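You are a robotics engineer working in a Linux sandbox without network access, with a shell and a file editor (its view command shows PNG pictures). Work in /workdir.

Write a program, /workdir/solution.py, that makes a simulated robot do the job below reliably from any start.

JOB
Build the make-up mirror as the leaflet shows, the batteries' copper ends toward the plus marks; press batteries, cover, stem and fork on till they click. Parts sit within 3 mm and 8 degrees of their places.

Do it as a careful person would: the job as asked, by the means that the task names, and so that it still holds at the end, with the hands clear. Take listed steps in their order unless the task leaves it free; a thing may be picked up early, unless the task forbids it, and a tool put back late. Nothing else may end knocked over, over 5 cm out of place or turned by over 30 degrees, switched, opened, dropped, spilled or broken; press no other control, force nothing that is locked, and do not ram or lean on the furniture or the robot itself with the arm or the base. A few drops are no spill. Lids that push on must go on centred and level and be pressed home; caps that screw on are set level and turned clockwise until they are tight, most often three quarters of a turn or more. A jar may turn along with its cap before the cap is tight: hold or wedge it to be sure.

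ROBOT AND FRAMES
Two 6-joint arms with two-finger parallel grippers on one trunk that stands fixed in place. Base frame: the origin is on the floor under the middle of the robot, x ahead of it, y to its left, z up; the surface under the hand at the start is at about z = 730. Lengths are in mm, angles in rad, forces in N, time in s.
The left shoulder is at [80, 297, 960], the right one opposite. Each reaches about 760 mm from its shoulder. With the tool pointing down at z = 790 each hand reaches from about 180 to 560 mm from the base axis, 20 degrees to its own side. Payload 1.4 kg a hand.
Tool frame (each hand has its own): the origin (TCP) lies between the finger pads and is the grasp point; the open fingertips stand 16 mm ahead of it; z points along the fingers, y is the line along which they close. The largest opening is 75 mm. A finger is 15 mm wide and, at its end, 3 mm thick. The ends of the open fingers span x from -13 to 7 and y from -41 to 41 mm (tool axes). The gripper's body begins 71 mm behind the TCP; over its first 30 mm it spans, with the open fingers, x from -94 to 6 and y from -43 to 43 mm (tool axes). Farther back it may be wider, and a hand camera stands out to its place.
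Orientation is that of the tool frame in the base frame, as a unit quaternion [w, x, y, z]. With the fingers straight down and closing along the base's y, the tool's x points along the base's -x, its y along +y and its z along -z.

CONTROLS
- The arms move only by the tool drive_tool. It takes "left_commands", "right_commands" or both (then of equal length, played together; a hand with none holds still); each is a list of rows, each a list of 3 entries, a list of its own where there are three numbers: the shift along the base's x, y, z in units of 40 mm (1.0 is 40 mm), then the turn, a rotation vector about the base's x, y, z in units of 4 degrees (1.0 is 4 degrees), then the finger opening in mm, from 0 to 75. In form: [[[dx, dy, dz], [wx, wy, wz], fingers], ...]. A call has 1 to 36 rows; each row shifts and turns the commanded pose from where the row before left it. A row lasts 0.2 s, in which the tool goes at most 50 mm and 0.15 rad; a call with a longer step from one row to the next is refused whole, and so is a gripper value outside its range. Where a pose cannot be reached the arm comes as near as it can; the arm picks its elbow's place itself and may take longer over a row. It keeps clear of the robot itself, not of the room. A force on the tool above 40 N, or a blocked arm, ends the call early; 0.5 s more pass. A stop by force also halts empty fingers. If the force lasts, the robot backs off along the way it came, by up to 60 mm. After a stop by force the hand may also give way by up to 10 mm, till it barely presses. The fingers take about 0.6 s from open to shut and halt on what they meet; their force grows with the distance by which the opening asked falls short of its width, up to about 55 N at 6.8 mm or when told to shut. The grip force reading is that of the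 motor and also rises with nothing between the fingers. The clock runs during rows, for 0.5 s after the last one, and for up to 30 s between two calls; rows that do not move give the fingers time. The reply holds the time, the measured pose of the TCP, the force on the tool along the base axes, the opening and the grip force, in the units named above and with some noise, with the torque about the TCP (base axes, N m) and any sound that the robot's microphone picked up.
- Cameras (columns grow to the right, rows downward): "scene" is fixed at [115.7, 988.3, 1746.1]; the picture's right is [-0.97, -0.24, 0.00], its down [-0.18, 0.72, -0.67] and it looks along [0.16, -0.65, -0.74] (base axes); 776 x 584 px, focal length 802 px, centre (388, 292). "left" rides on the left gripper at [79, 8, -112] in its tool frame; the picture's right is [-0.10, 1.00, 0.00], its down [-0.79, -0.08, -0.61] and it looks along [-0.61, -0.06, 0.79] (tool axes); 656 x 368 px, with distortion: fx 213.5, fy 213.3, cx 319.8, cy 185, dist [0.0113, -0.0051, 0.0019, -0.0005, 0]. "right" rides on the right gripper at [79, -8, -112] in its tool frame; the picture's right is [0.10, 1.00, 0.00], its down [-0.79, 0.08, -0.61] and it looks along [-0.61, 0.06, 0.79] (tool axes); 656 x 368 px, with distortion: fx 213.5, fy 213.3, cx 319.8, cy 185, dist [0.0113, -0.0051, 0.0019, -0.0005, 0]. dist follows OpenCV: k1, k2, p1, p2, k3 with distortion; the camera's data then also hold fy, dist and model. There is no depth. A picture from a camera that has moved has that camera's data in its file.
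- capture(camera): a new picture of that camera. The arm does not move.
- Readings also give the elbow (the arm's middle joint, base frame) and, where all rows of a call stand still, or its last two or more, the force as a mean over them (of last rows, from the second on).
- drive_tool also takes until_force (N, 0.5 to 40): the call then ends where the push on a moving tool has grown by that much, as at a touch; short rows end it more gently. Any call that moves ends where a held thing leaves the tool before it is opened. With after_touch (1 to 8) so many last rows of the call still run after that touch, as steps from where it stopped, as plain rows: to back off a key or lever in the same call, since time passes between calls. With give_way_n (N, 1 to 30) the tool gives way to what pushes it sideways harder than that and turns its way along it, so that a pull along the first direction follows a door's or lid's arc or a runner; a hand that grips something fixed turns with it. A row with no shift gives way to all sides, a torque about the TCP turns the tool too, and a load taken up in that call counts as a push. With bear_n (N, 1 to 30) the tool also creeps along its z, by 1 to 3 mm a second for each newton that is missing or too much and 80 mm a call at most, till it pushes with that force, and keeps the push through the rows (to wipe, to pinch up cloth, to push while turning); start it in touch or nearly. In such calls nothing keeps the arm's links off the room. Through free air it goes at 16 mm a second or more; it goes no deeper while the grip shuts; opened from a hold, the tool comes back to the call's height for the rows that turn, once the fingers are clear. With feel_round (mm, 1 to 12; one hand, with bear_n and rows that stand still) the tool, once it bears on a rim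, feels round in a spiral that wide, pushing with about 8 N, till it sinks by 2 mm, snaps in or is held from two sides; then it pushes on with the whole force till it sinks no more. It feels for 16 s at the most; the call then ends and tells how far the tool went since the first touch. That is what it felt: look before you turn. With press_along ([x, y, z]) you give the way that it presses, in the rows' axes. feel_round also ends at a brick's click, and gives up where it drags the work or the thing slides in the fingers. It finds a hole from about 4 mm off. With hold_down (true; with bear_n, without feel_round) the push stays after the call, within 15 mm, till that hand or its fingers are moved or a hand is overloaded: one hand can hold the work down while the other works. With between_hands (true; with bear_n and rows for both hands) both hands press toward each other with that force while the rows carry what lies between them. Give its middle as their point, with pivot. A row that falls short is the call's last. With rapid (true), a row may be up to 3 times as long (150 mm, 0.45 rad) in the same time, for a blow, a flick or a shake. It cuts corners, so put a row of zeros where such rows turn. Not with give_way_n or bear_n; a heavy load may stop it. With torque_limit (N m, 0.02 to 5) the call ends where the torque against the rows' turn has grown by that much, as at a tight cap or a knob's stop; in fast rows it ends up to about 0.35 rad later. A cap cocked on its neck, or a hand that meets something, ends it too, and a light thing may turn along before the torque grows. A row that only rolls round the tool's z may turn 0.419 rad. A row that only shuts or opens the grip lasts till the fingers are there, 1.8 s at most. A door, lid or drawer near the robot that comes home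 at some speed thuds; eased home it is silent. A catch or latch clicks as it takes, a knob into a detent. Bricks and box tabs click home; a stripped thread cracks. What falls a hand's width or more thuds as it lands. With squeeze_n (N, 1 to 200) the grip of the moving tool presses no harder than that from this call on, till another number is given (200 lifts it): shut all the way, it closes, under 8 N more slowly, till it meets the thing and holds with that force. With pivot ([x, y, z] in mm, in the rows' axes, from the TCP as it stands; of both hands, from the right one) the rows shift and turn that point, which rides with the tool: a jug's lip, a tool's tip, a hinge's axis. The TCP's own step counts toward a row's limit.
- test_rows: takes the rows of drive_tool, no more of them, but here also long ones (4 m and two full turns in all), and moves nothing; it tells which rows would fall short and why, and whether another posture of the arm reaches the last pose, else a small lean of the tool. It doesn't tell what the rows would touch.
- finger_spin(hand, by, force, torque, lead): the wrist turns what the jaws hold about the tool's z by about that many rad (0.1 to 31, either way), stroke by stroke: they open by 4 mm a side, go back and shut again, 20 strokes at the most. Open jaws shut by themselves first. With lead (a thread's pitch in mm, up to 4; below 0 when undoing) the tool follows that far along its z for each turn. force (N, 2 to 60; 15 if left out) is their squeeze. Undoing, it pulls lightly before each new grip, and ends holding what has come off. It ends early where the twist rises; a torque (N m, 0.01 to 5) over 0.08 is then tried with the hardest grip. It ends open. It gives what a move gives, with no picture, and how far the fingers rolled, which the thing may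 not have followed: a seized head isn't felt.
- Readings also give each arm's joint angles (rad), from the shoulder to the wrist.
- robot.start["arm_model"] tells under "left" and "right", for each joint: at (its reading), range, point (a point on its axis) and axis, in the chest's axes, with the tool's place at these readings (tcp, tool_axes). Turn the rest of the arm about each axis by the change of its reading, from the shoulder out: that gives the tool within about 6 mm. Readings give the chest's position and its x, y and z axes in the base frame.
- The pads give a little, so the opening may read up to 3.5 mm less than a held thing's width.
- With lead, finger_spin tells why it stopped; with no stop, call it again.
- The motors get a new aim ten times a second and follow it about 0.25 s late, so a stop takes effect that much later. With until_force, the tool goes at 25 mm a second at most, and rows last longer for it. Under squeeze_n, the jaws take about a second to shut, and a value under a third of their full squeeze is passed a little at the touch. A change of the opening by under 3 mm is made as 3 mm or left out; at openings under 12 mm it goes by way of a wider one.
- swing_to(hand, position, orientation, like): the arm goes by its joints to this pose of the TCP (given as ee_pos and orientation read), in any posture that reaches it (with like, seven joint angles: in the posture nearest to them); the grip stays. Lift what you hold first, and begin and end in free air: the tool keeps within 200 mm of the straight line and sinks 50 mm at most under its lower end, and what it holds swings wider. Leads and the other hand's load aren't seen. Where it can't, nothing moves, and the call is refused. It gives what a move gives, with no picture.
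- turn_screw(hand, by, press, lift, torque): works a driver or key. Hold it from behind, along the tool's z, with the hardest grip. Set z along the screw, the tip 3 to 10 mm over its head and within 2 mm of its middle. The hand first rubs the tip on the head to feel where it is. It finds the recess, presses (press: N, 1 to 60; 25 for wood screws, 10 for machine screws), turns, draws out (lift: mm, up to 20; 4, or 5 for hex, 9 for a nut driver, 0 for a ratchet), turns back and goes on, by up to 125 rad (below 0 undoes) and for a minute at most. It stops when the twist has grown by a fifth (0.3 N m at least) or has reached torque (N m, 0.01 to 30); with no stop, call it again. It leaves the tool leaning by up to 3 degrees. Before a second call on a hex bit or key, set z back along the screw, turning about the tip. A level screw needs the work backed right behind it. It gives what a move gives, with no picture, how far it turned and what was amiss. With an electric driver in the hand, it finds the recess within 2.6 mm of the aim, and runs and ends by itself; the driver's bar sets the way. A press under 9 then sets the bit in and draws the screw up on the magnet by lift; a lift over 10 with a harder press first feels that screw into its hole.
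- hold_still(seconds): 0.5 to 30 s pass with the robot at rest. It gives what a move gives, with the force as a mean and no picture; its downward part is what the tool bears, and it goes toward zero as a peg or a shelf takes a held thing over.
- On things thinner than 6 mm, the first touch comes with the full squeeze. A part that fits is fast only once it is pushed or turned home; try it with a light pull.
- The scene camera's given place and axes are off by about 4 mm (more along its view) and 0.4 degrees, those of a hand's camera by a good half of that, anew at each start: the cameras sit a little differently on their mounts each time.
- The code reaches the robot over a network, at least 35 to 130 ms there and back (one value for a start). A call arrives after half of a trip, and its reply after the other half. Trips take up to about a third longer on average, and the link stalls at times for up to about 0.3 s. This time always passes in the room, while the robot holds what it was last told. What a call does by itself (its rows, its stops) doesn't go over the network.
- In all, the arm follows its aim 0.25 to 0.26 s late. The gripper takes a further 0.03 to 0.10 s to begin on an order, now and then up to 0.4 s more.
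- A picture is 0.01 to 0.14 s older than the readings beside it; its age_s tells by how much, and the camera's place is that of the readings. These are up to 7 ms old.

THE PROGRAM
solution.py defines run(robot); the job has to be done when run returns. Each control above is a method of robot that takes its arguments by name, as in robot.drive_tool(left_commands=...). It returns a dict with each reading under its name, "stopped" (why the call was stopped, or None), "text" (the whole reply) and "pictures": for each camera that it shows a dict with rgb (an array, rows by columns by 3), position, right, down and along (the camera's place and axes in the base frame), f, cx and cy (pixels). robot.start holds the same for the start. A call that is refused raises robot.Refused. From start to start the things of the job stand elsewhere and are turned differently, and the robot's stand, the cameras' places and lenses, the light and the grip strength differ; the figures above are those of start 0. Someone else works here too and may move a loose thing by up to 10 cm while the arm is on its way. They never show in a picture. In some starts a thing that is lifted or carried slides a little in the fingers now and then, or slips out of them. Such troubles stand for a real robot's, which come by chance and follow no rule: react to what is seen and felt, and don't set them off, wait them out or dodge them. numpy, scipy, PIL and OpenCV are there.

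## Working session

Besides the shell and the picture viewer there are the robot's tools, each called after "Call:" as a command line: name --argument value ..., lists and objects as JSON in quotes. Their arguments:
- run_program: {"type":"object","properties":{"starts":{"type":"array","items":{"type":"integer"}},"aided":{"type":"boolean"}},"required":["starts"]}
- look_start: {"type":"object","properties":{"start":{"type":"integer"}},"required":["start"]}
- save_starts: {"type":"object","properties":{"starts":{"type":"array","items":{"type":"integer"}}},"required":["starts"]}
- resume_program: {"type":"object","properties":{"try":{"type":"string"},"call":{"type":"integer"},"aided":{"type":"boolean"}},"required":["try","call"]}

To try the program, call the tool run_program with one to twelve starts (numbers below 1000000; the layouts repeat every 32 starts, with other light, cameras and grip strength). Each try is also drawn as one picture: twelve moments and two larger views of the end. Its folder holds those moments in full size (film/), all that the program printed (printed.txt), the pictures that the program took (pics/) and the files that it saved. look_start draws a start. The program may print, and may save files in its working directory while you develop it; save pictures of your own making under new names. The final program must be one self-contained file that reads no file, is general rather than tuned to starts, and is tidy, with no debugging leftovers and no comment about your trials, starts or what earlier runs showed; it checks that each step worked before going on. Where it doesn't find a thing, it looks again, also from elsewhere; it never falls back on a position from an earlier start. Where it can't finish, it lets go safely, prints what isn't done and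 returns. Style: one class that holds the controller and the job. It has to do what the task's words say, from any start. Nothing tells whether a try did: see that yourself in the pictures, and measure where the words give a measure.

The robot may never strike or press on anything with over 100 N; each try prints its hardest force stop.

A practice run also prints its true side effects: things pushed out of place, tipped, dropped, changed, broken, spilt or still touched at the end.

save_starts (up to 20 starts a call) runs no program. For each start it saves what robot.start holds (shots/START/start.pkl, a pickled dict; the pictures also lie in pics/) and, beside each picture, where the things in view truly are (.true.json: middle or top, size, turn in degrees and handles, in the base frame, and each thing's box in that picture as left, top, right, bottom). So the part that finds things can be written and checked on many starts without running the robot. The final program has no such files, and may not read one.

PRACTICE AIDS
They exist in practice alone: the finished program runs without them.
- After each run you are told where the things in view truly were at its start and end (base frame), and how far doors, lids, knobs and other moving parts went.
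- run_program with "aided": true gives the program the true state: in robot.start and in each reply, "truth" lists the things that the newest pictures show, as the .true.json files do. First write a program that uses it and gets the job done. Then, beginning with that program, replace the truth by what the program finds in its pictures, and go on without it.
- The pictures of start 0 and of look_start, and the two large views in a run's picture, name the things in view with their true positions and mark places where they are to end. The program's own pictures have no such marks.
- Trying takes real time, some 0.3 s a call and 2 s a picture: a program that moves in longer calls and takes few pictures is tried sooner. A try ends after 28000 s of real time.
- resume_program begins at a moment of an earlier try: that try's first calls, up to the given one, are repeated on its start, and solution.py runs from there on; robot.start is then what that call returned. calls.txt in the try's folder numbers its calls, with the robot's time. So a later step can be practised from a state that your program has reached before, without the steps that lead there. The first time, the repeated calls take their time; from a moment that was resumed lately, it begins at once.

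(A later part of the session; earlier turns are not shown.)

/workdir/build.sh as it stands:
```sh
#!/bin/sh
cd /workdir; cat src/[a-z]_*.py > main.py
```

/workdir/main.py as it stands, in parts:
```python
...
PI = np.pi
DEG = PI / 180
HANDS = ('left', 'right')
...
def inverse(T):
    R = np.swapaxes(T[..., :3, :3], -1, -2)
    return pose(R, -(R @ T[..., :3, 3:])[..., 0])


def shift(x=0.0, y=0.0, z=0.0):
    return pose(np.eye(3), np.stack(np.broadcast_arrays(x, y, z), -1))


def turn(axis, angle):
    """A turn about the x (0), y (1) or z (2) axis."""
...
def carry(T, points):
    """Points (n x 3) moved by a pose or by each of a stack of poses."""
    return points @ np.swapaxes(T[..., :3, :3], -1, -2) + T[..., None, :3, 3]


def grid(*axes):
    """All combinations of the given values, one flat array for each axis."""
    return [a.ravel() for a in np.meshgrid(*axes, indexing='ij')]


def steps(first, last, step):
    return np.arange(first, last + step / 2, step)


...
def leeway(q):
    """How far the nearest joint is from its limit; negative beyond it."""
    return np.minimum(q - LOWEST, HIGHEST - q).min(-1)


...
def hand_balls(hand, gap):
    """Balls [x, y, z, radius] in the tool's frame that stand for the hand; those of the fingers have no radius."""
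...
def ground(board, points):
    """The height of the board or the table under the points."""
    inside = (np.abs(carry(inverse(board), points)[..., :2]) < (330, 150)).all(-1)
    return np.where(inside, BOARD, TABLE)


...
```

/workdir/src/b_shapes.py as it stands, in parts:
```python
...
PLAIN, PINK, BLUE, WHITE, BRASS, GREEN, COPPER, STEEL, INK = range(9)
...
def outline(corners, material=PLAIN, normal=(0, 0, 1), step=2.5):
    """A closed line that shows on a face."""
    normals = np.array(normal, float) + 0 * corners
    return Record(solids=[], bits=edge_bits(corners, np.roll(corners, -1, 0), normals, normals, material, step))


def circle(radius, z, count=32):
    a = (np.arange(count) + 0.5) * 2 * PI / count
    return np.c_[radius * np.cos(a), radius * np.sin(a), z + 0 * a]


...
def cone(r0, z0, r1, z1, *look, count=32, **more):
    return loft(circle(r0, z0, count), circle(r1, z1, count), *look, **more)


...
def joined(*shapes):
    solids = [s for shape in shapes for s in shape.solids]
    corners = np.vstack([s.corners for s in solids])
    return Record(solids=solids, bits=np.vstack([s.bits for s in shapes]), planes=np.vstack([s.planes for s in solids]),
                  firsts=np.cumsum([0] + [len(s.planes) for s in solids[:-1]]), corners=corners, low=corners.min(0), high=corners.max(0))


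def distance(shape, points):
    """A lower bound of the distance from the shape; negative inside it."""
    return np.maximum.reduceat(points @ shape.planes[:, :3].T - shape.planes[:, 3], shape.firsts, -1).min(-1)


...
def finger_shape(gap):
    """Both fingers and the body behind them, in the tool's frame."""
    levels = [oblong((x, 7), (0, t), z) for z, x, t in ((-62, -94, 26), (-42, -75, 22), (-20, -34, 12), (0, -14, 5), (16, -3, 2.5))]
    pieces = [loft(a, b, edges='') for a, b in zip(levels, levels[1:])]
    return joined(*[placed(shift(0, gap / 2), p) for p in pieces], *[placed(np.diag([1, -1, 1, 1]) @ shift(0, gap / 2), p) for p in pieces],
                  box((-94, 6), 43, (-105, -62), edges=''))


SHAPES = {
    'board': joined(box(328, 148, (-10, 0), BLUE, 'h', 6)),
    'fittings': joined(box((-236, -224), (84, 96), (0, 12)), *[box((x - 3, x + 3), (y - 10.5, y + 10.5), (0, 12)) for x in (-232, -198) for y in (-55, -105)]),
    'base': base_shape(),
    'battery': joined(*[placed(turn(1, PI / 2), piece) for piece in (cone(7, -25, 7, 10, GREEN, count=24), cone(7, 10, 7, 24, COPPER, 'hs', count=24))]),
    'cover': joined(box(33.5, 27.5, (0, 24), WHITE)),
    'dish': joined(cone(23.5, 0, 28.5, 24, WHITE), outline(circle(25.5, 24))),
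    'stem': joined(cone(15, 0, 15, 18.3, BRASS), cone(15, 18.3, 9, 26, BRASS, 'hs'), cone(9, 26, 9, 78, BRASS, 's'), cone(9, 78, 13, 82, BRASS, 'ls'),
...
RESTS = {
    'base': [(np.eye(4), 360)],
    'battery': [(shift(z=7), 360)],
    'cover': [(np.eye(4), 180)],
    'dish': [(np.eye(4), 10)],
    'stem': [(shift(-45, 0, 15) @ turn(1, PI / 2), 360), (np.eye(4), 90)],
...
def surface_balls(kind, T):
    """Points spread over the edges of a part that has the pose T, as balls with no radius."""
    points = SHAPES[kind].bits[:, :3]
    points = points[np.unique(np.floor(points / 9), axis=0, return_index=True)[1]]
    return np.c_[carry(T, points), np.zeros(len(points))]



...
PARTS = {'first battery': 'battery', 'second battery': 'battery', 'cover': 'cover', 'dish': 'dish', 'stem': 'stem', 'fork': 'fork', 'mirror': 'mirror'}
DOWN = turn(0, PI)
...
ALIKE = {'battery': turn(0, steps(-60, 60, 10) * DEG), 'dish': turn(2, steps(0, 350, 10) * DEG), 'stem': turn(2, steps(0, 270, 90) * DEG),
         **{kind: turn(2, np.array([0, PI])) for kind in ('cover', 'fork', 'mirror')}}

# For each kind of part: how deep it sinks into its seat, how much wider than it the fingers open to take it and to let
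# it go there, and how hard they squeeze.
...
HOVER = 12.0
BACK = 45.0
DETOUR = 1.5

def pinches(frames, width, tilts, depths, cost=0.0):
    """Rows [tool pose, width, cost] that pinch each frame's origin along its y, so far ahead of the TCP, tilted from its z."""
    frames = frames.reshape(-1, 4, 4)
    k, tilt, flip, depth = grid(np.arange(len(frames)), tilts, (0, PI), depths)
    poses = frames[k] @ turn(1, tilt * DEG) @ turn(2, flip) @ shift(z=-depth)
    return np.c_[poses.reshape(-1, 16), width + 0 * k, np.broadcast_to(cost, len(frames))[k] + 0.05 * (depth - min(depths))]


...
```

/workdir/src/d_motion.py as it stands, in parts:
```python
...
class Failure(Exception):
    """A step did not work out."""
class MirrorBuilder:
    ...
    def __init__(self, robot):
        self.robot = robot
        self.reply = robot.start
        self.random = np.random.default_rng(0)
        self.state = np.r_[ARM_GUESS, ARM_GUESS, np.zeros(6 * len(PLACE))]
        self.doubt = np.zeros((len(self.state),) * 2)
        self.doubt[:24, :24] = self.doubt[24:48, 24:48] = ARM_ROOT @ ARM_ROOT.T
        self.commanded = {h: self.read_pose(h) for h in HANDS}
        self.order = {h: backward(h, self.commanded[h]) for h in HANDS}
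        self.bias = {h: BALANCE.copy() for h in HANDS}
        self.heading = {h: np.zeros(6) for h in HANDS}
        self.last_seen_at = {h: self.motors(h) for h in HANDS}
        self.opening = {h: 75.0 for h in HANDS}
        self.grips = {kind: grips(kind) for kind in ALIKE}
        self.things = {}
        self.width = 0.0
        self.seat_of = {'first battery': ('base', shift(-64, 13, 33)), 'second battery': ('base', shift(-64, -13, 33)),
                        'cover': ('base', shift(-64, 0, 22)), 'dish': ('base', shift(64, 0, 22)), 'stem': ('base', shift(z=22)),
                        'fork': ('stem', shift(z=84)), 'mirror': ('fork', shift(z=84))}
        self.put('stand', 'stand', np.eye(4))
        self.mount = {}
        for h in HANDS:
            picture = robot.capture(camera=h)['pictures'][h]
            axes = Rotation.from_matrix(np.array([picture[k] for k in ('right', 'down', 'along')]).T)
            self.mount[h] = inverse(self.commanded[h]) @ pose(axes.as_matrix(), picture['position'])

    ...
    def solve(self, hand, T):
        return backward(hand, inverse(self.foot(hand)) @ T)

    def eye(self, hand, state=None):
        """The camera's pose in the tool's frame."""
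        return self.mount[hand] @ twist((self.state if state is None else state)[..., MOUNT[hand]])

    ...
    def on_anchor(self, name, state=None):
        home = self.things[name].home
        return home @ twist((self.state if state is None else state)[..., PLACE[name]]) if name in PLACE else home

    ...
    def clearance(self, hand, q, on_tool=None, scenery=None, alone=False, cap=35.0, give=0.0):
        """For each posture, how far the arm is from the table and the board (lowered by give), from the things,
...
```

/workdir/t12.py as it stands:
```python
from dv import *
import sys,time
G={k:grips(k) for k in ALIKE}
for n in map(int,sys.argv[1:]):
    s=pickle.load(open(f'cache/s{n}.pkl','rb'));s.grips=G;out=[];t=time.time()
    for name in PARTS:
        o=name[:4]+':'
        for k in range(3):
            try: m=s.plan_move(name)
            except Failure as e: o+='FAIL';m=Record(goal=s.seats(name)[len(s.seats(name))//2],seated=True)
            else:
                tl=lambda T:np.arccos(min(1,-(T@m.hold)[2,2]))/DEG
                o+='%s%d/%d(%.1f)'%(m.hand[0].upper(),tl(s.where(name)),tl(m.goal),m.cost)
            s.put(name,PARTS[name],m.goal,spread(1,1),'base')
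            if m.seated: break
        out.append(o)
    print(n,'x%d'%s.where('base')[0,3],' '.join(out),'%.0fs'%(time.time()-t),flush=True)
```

```bash
cd /workdir && python3 - <<'E'
p='src/b_shapes.py';s=open(p).read()
a=s.index('def pinches(')
s=s[:a]+'''def pinches(frames, width, tilts, depth, cost=0.0, seats=True):
    """Holds that pinch each frame's origin along its y, so far ahead of the TCP, with the tool tilted from the frame's z."""
    frames = frames.reshape(-1, 4, 4)
    k, tilt, flip = grid(np.arange(len(frames)), tilts, (0, PI))
    holds = np.zeros(len(k), [('pose', float, (4, 4)), ('width', float), ('depth', float), ('cost', float), ('seats', bool)])
    holds['pose'] = frames[k] @ turn(1, tilt * DEG) @ turn(2, flip) @ shift(z=-depth)
    holds['width'], holds['depth'], holds['cost'], holds['seats'] = width, depth, np.broadcast_to(cost, len(frames))[k], seats
    return holds


def grips(kind):
    """The ways to hold a part. Each has the tool's pose in the part's frame; some are only good for moving it about."""
    quarter = turn(2, PI / 2)
    if kind == 'battery':
        along, roll = grid((-4, 0, 4), steps(-30, 30, 10))
        ends, rolls = grid((-16, 0, 16), (-20, 0, 20))
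        holds = [pinches(shift(along) @ turn(0, roll * DEG) @ DOWN, 14, steps(-36, 36, 12), 10, 0.05 * np.abs(along)),
                 pinches(shift(ends) @ turn(0, rolls * DEG) @ DOWN, 14, steps(-60, 60, 15), 10, 0.3, False),
                 pinches(quarter @ DOWN, 50, steps(-60, 60, 10), 10, 0.5, False)]
    elif kind == 'cover':
        holds = [pinches(shift(z=14) @ T @ DOWN, width, steps(-48, 48, 8), 8, cost) for T, width, cost in ((np.eye(4), 55, 0), (quarter, 67, 0.6))]
    elif kind == 'dish':
        around = turn(2, steps(0, 345, 15) * DEG)
        holds = [pinches(shift(z=22) @ around[:12] @ DOWN, 57, steps(-60, 60, 10), 4),
                 pinches(around @ shift(0, 26, 18) @ turn(0, -0.2) @ DOWN, 3, steps(-60, 60, 15), 10, 1.0, False)]
    elif kind == 'stem':
        height, around = grid((42, 54, 66), steps(0, 350, 10))
        holds = [pinches(shift(z=height) @ turn(2, around * DEG) @ turn(1, PI / 2), 18, steps(-50, 60, 10), 5, 0.5),
                 pinches(shift(z=9) @ turn(2, steps(0, 345, 15) * DEG) @ turn(1, PI / 2), 30, steps(-60, 60, 15), 6, 1.0, False),
                 pinches(shift(z=92) @ np.array([np.eye(4), quarter]) @ DOWN, 12, steps(-30, 30, 10), 10)]
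    elif kind == 'fork':
        side, height = grid((-67, 67), (45, 58, 70))
        holds = [pinches(shift(side, 0, height) @ quarter @ DOWN, 10, steps(-140, 140, 10), 7, 0.5 + 0.01 * (height - 45)),
                 pinches(shift(np.array([-38, 38]), 0, 23) @ turn(0, PI / 2), 8, np.r_[steps(-45, 45, 15), steps(135, 225, 15)], 8, 1.0, False)]
    else:
        around = steps(-70, 70, 10)
        holds = [pinches(turn(1, around * DEG) @ shift(z=49) @ DOWN, 14, steps(-70, 70, 10), 4, (around / 60) ** 2)]
    holds, points = np.concatenate(holds), SHAPES[kind].bits[::3, :3]
    hands = {width: finger_shape(width + 1.5) for width in np.unique(holds['width'])}
    return holds[[kind == 'dish' or distance(hands[h['width']], carry(inverse(h['pose']), points)).min() > 0 for h in holds]]
'''
s=s.replace("""    'dish': joined(cone(23.5, 0, 28.5, 24, WHITE), outline(circle(25.5, 24))),""","""    'dish': joined(cone(23.5, 0, 28.5, 24, WHITE), outline(circle(25.5, 24))),""")
open(p,'w').write(s)
E
cat > src/f_plan.py <<'E'

    # ------------------------------------------------------------ planning

    def seats(self, name):
        """The poses in which a part sits right."""
        on, place = self.seat_of[name]
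        return self.where(on) @ place @ ALIKE[PARTS[name]]

    def strain(self, hand, tools, lift):
        """A cost for tool poses, by their tilt and by the joints' leeway there, when lifted and when drawn back."""
        room = leeway(self.solve(hand, np.stack([tools, shift(z=lift) @ tools, tools @ shift(z=-BACK)]))).min(0) + 0.04
        tilt = np.arccos(np.clip(-tools[..., 2, 2], -1, 1))
        return np.where(room > 0, 0.8 * tilt ** 2 + 0.06 / (np.abs(room) + 0.04), np.inf)

    def crowding(self, hand, tools, openings, lift, scenery):
        """A cost for tool poses by how near they bring the empty hand to the things around."""
        costs = np.zeros(len(tools))
        for opening in np.unique(openings):
            T, on_tool = tools[openings == opening], hand_balls(hand, opening)
            room = np.full(len(T), 9.0)
            for stop in (T, T @ shift(z=-BACK / 3), T @ shift(z=-BACK), shift(z=lift) @ T):
                i = room > 1
                room[i] = np.minimum(room[i], self.clearance(hand, self.solve(hand, stop[i]), on_tool, scenery, True, 9.0, 4.0))
            costs[openings == opening] = np.where(room > 1, 4 / np.maximum(room, 1) - 4 / 9, np.inf)
        return costs

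    def sunk(self, tools, openings):
        """How far the tools have to be drawn back so that the open fingertips stay just off the ground."""
        x, side, out = grid((-3, 7), (-1, 1), (0, 2.5))
        tips = np.stack(np.broadcast_arrays(x, side * (openings[..., None] / 2 + out), 16.0), -1)
        tips = carry(tools, tips)
        short = (ground(self.where('board'), tips) + 0.6 - tips[..., 2]).max(-1)
        return np.maximum(short, 0) / np.maximum(-tools[..., 2, 2], 0.2)

    def cheapest(self, hand, tools, openings, costs, lift, scenery):
        """Of each row of tool poses the cheapest that has room: its cost with strain and crowding, and its column."""
        tries = np.full(costs.shape, np.inf)
        ok = np.isfinite(costs)
        tries[ok] = costs[ok] + self.strain(hand, tools[ok], lift)
        best, columns = np.full(len(tools), np.inf), np.zeros(len(tools), int)
        for column in np.argsort(tries, 1).T[:8]:
            bounds = tries[np.arange(len(column)), column]
            i = np.flatnonzero(bounds < np.minimum(best - 0.3, best.min() + 2.5))
            j = column[i]
            total = bounds[i] + self.crowding(hand, tools[i, j], openings[i, j], lift, scenery)
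            columns[i], best[i] = np.where(total < best[i], j, columns[i]), np.minimum(total, best[i])
        return best, columns

    def picks(self, hand, name, T, holds, askew=False):
        """The ways to take a part that has the pose T: holds with their costs, and the tool's pose and opening for each.
        If askew, the fingers may also come at it aslant, so that it turns to them as they shut."""
        kind = PARTS[name]
        roll, yaw, more = grid(*(SLANTS[kind] if askew else ((0,), (0,))), HANDLING[kind].take * np.array([1, 0.6, 0.35]))
        depths, openings = holds['depth'][:, None], np.minimum(holds['width'][:, None] + np.rint(more), 75)
        tools = T @ holds['pose'][:, None] @ shift(z=depths) @ turn(0, roll * DEG) @ turn(2, yaw * DEG) @ shift(z=-depths)
        back = self.sunk(tools, openings)
        tools = tools @ shift(z=-back)
        costs = holds['cost'][:, None] + 0.07 * np.hypot(roll, yaw) + 1.2 * (1 - more / more.max()) + 0.15 * np.maximum(depths + back - 11, 0) ** 2
        scenery = self.scenery(name)
        if kind != 'dish':
            scenery[name] = SHAPES[kind], T
        costs, j = self.cheapest(hand, tools, openings, np.where(depths + back < 14, costs, np.inf), HANDLING[kind].frees, scenery)
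        i = np.flatnonzero(np.isfinite(costs))
        holds = holds[i]
        holds['cost'], holds['pose'] = costs[i], holds['pose'] @ shift(z=-back[i, j[i]])
        return Record(hand=hand, holds=holds, tools=tools[i, j[i]], openings=openings[i, j[i]])

    def placings(self, hand, name, places, holds, seated):
        """For each hold, the cost of letting the part go at the best of the places, and which place that is."""
        how = HANDLING[PARTS[name]]
        tools = places[None] @ holds['pose'][:, None]
        openings = np.minimum(holds['width'] + how.leave, 75)[:, None] + np.zeros(len(places))
        fine = holds['seats'][:, None] if seated else self.sunk(tools, openings) < 0.8
        return self.cheapest(hand, tools, openings, np.where(fine, holds['cost'][:, None], np.inf) + 0 * openings,
                             how.sinks + HOVER if seated else HOVER, self.scenery(name))

    def spots(self, name, count=600):
        """Poses in which the part can be set down on the board, away from all else."""
        kind, draw = PARTS[name], self.random.uniform
        rests = np.array([rest for rest, _ in RESTS[kind]])[self.random.integers(len(RESTS[kind]), size=count)]
        if kind in ('battery', 'stem'):
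            rolls = turn(0, draw(-1, 1, count) * (0.9 if kind == 'battery' else PI) * (np.abs(rests[:, 2, 3]) > 1))
            rests = shift(z=rests[:, 2, 3]) @ rolls @ shift(z=-rests[:, 2, 3]) @ rests
        spots = self.where('board') @ shift(draw(-290, 290, count), draw(-125, 125, count)) @ turn(2, draw(0, 2 * PI, count)) @ rests
        points = carry(spots, surface_balls(kind, np.eye(4))[:, :3])
        free = (np.abs(carry(inverse(self.where('board')), points)[..., :2]) < (320, 140)).all((1, 2))
        for shape, T in self.scenery(name, 'board').values():
            free[free] = distance(shape, carry(inverse(T), points[free])).min(1) > 18
        return spots[free]

    def best_move(self, name, starts, places, seated):
        moves = [Record(cost=np.inf)]
        for start in starts:
            if len(start.holds):
                costs, where = self.placings(start.hand, name, places, start.holds, seated)
                k = np.argmin(costs)
                moves.append(Record(cost=costs[k], hand=start.hand, hold=start.holds[k], tool=start.tools[k], opening=start.openings[k],
                                    goal=places[where[k]], seated=seated))
        return min(moves, key=lambda m: m.cost)

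    def best_detour(self, name, starts):
        """The best move to a spot from which the part is easier to seat."""
        grips, spots, ends = self.grips[PARTS[name]], self.spots(name), {}
        for hand in HANDS:
            costs = self.placings(hand, name, self.seats(name), grips, True)[0]
            ends[hand] = grips[np.isfinite(costs)]
            ends[hand]['cost'] = costs[np.isfinite(costs)]

        def guess(hand, holds):
            holds = holds[np.argsort(holds['cost'] + self.random.exponential(3.0, len(holds)))[:120]]
            tools = spots[:, None] @ holds['pose']
            costs = self.strain(hand, tools, HOVER) + holds['cost'] + np.where(self.sunk(tools, holds['width'] + 10) < 1.5, 0, np.inf)
            return costs.min(1, initial=99.0)

        guesses = np.min([guess(s.hand, s.holds) for s in starts], 0) + np.min([guess(h, ends[h]) for h in HANDS], 0)
        moves = [Record(cost=np.inf)]
        for spot in spots[np.argsort(guesses)[:8]]:
            moves.append(self.best_move(name, starts, spot[None], False))
            moves[-1].cost += DETOUR + min(self.picks(h, name, spot, ends[h]).holds['cost'].min(initial=30.0) for h in HANDS if len(ends[h]))
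        return min(moves, key=lambda m: m.cost)

    def plan_move(self, name):
        """The best next move of a part: with which hand and hold, and whether to its seat or to a spot on the way there."""
        kind, holder = PARTS[name], self.things[name].anchor
        best = Record(cost=np.inf)
        for askew in (False, True):
            if holder in HANDS:
                holds = np.array([self.hold])
                holds['pose'], holds['cost'] = inverse(self.on_anchor(name)), 0
                starts = [Record(hand=holder, holds=holds, tools=[None], openings=[None])]
            else:
                starts = [self.picks(h, name, self.where(name), self.grips[kind], askew) for h in HANDS]
            best = min(best, self.best_move(name, starts, self.seats(name), True), key=lambda m: m.cost)
            if best.cost > DETOUR + 1.2 and kind in RESTS and any(len(s.holds) for s in starts):
                best = min(best, self.best_detour(name, starts), key=lambda m: m.cost)
            if best.cost < 6:
                break
        if np.isinf(best.cost):
            raise Failure('no hand can move the %s' % name)
        return best
E
python3 - <<'E'
p='/workdir/src/b_shapes.py';s=open(p).read()
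a=s.index('# For each kind of part: how deep');b=s.index('HOVER =')
s=s[:a]+'''# For each kind of part: the lift that frees it where it starts, how deep it sinks into its seat, how much wider than it
# the fingers open to take it and to let it go, and how hard they squeeze.
HANDLING = {kind: Record(**dict(zip(('frees', 'sinks', 'take', 'leave', 'squeeze'), values))) for kind, values in {
    'battery': (8, 10, 18, 7, 45), 'cover': (8, 14, 20, 14, 25), 'dish': (8, 6, 18, 14, 15),
    'stem': (8, 15, 24, 16, 200), 'fork': (8, 15, 22, 16, 200), 'mirror': (22, 19, 22, 18, 40)}.items()}

# By how many degrees the fingers may come at a part aslant: about the tool's x, and about its z.
SLANTS = {'battery': ((0,), steps(-24, 24, 12)), 'cover': (steps(-16, 16, 8), (-8, 0, 8)), 'dish': (steps(-20, 20, 10), (0,)),
          'stem': ((0,), steps(-30, 30, 10)), 'fork': ((-12, 0, 12), steps(-24, 24, 12)), 'mirror': (steps(-12, 12, 6), steps(-12, 12, 6))}
'''+s[b:]
open(p,'w').write(s)
p='/workdir/src/d_motion.py';s=open(p).read()
s=s.replace("self.width = 0.0","self.hold = None")
open(p,'w').write(s)
p='/workdir/t12.py';s=open(p).read()
s=s.replace("tl=lambda T:np.arccos(min(1,-(T@m.hold)[2,2]))/DEG","tl=lambda T:np.arccos(min(1,-T[2,2]))/DEG").replace("tl(s.where(name)),tl(m.goal)","tl(m.tool),tl(m.goal@m.hold['pose'])")
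open(p,'w').write(s)
E
./build.sh; export OMP_NUM_THREADS=1 OPENBLAS_NUM_THREADS=1; (python3 t12.py $(seq 0 2 31) > o1.txt & python3 t12.py $(seq 1 2 31) > o2.txt; wait); sort -n o1.txt o2.txt
```

```text
0 x419 firs:L0/0(0.8) seco:L0/0(2.4) cove:L10/8(0.9) dish:R10/10(0.2) stem:R8/10(4.8)R20/70(2.1) fork:L5/10(4.5)L30/60(2.0) mirr:R40/40(1.3) 5s
1 x446 firs:L10/11(1.1) seco:L0/0(1.0) cove:L0/0(0.5) dish:R3/10(0.2) stem:R20/70(2.2) fork:L8/90(4.8) mirr:R29/29(1.6) 2s
2 x370 firs:L1/0(1.1) seco:L10/11(1.3) cove:L1/0(1.7) dish:R0/0(0.2) stem:L50/39(2.2) fork:L26/69(2.6) mirr:R29/29(0.8) 1s
3 x410 firs:L9/0(1.6) seco:L0/0(1.4) cove:L0/0(0.4) dish:R0/0(0.2) stem:R4/10(4.5)R50/40(2.1) fork:L23/70(3.0) mirr:R30/29(0.9) 5s
4 x479 firs:L0/0(0.7) seco:L10/0(1.2) cove:L1/0(0.5) dish:R20/19(0.4) stem:R26/11(5.7)L50/40(2.1) fork:L44/40(4.3)L10/10(0.9) mirr:L59/59(2.1) 4s
5 x492 firs:L34/36(3.3) seco:R35/36(4.0) cove:L8/7(0.7) dish:R9/10(0.2) stem:R21/70(2.2) fork:L5/0(5.4)R50/40(2.3) mirr:R30/29(1.4) 5s
6 x519 firs:L9/1(5.3)R12/15(1.8) seco:FAIL cove:L7/15(1.0) dish:R2/10(0.2) stem:R21/70(2.1) fork:L1/90(3.8) mirr:R40/40(2.2) 3s
7 x478 firs:L11/12(2.4) seco:L19/10(4.0) cove:L12/8(2.5) dish:R10/10(0.2) stem:R21/70(2.3) fork:R46/50(2.0) mirr:R30/30(1.4) 3s
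8 x446 firs:L21/10(1.6) seco:L10/12(1.2) cove:L2/0(0.5) dish:R3/20(0.3) stem:L45/30(11.4)R50/40(2.3) fork:L41/50(3.3) mirr:R50/50(1.6) 4s
9 x418 firs:L13/12(4.7)L0/0(1.1) seco:R24/23(2.5) cove:R1/0(0.5) dish:R7/9(0.2) stem:L34/70(2.8) fork:R39/49(2.3) mirr:R19/19(0.7) 4s
10 x464 firs:L9/9(3.7) seco:L17/12(1.8) cove:L3/15(0.9) dish:R4/10(0.2) stem:R42/50(2.4) fork:L14/80(2.8) mirr:R40/40(1.2) 3s
11 x388 firs:L24/24(3.0) seco:L1/0(1.1) cove:L0/0(1.6) dish:R19/40(1.3) stem:R9/20(4.7)R20/70(2.2) fork:L20/60(1.8) mirr:R30/30(0.9) 5s
12 x543 firs:R35/36(2.2) seco:L2/15(1.9) cove:L32/32(1.6) dish:R10/10(0.3) stem:R31/32(5.5)R20/70(2.2) fork:L13/10(4.9)L30/59(2.1) mirr:R41/40(3.5) 5s
13 x455 firs:L0/0(1.0) seco:L23/24(1.6) cove:L17/15(1.1) dish:R5/10(0.3) stem:L52/40(2.2) fork:L31/50(2.5) mirr:R50/50(1.6) 1s
14 x416 firs:R16/15(6.0)L2/0(1.0) seco:L12/11(1.5) cove:L2/0(0.5) dish:R0/0(0.2) stem:R17/30(5.5)R22/70(2.4) fork:L21/29(4.8)R30/59(1.9) mirr:R29/29(0.8) 6s
15 x466 firs:L0/0(0.8) seco:L0/0(1.0) cove:L24/24(1.2) dish:R9/10(0.3) stem:L43/50(2.8) fork:L5/10(5.4)L20/70(2.2) mirr:R50/50(1.5) 4s
16 x502 firs:R20/9(4.5)R12/11(1.2) seco:R15/12(1.2) cove:R33/48(2.0) dish:R9/10(0.2) stem:R21/70(2.3) fork:L12/80(2.9) mirr:R30/30(2.0) 4s
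17 x412 firs:L0/0(1.2) seco:L0/0(1.0) cove:L40/40(1.8) dish:R1/0(0.2) stem:R10/23(4.9)L40/50(2.1) fork:R39/50(2.4) mirr:R19/19(0.6) 4s
18 x510 firs:L14/32(5.5) seco:R22/24(1.6) cove:L17/16(0.9) dish:R9/10(0.2) stem:R16/70(2.1) fork:L22/70(2.3) mirr:R32/30(1.8) 3s
19 x489 firs:L12/11(1.2) seco:L1/0(1.1) cove:L35/48(3.4) dish:R21/19(0.4) stem:R51/40(2.5) fork:L42/50(4.8)L19/19(1.1) mirr:R39/39(1.3) 3s
20 x575 firs:L40/25(2.5) seco:FAIL cove:L7/16(1.2) dish:R2/20(0.8) stem:FAIL fork:L42/50(5.1)L30/30(1.5) mirr:FAIL 5s
21 x493 firs:L29/30(5.5)R12/12(1.1) seco:L14/15(1.9) cove:R9/8(0.6) dish:R9/10(0.2) stem:R22/20(5.1)R20/70(2.2) fork:R38/50(2.2) mirr:R29/30(1.2) 4s
22 x411 firs:L2/0(0.9) seco:L2/0(1.3) cove:L5/7(0.7) dish:R1/0(0.2) stem:L17/6(4.9)L50/40(2.2) fork:L51/40(4.2)L10/10(0.9) mirr:R29/29(1.0) 5s
23 x397 firs:L0/0(0.8) seco:L18/12(3.8)R0/0(1.0) cove:L2/0(0.5) dish:R0/0(0.2) stem:R34/60(2.8) fork:L18/80(2.6) mirr:R19/19(0.7) 6s
24 x523 firs:L9/29(3.5) seco:L25/25(2.4) cove:L40/40(1.9) dish:R9/10(0.2) stem:R31/70(2.4) fork:L47/40(5.4)R40/40(1.7) mirr:R32/29(1.7) 3s
25 x482 firs:L12/15(6.5)L0/0(1.0) seco:L1/0(0.7) cove:L10/0(0.6) dish:R7/10(0.3) stem:R33/40(6.1)R30/70(2.5) fork:L26/70(2.6) mirr:R40/40(1.4) 7s
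26 x543 firs:L27/45(8.0)L0/0(1.0) seco:L1/0(1.1) cove:L0/0(0.5) dish:FAIL stem:L47/50(2.6) fork:L17/19(5.4)R10/80(2.5) mirr:R70/70(3.7) 4s
27 x382 firs:R9/10(1.5) seco:L0/0(0.9) cove:L6/8(1.9) dish:R22/40(1.0) stem:R26/70(2.9) fork:L11/19(4.8)R30/60(2.0) mirr:R29/30(0.8) 5s
28 x457 firs:L9/9(2.8) seco:L15/12(3.7) cove:L3/7(0.5) dish:R1/0(0.3) stem:R21/70(2.3) fork:L45/50(2.3) mirr:R40/40(1.2) 3s
29 x394 firs:L1/0(0.9) seco:R28/30(5.2)L0/0(1.0) cove:L0/0(0.5) dish:R0/0(0.2) stem:L29/70(2.6) fork:L7/10(4.6)L30/60(1.9) mirr:R29/30(1.0) 4s
30 x408 firs:L2/0(1.1) seco:L3/0(1.4) cove:R32/40(1.9) dish:R0/0(0.2) stem:R20/70(2.2) fork:L26/70(2.4) mirr:R30/30(0.9) 1s
31 x444 firs:L0/0(2.0) seco:L11/12(1.4) cove:L4/8(0.5) dish:R9/10(0.3) stem:L50/40(2.0) fork:L1/90(3.8) mirr:L50/50(1.6) 3s
```

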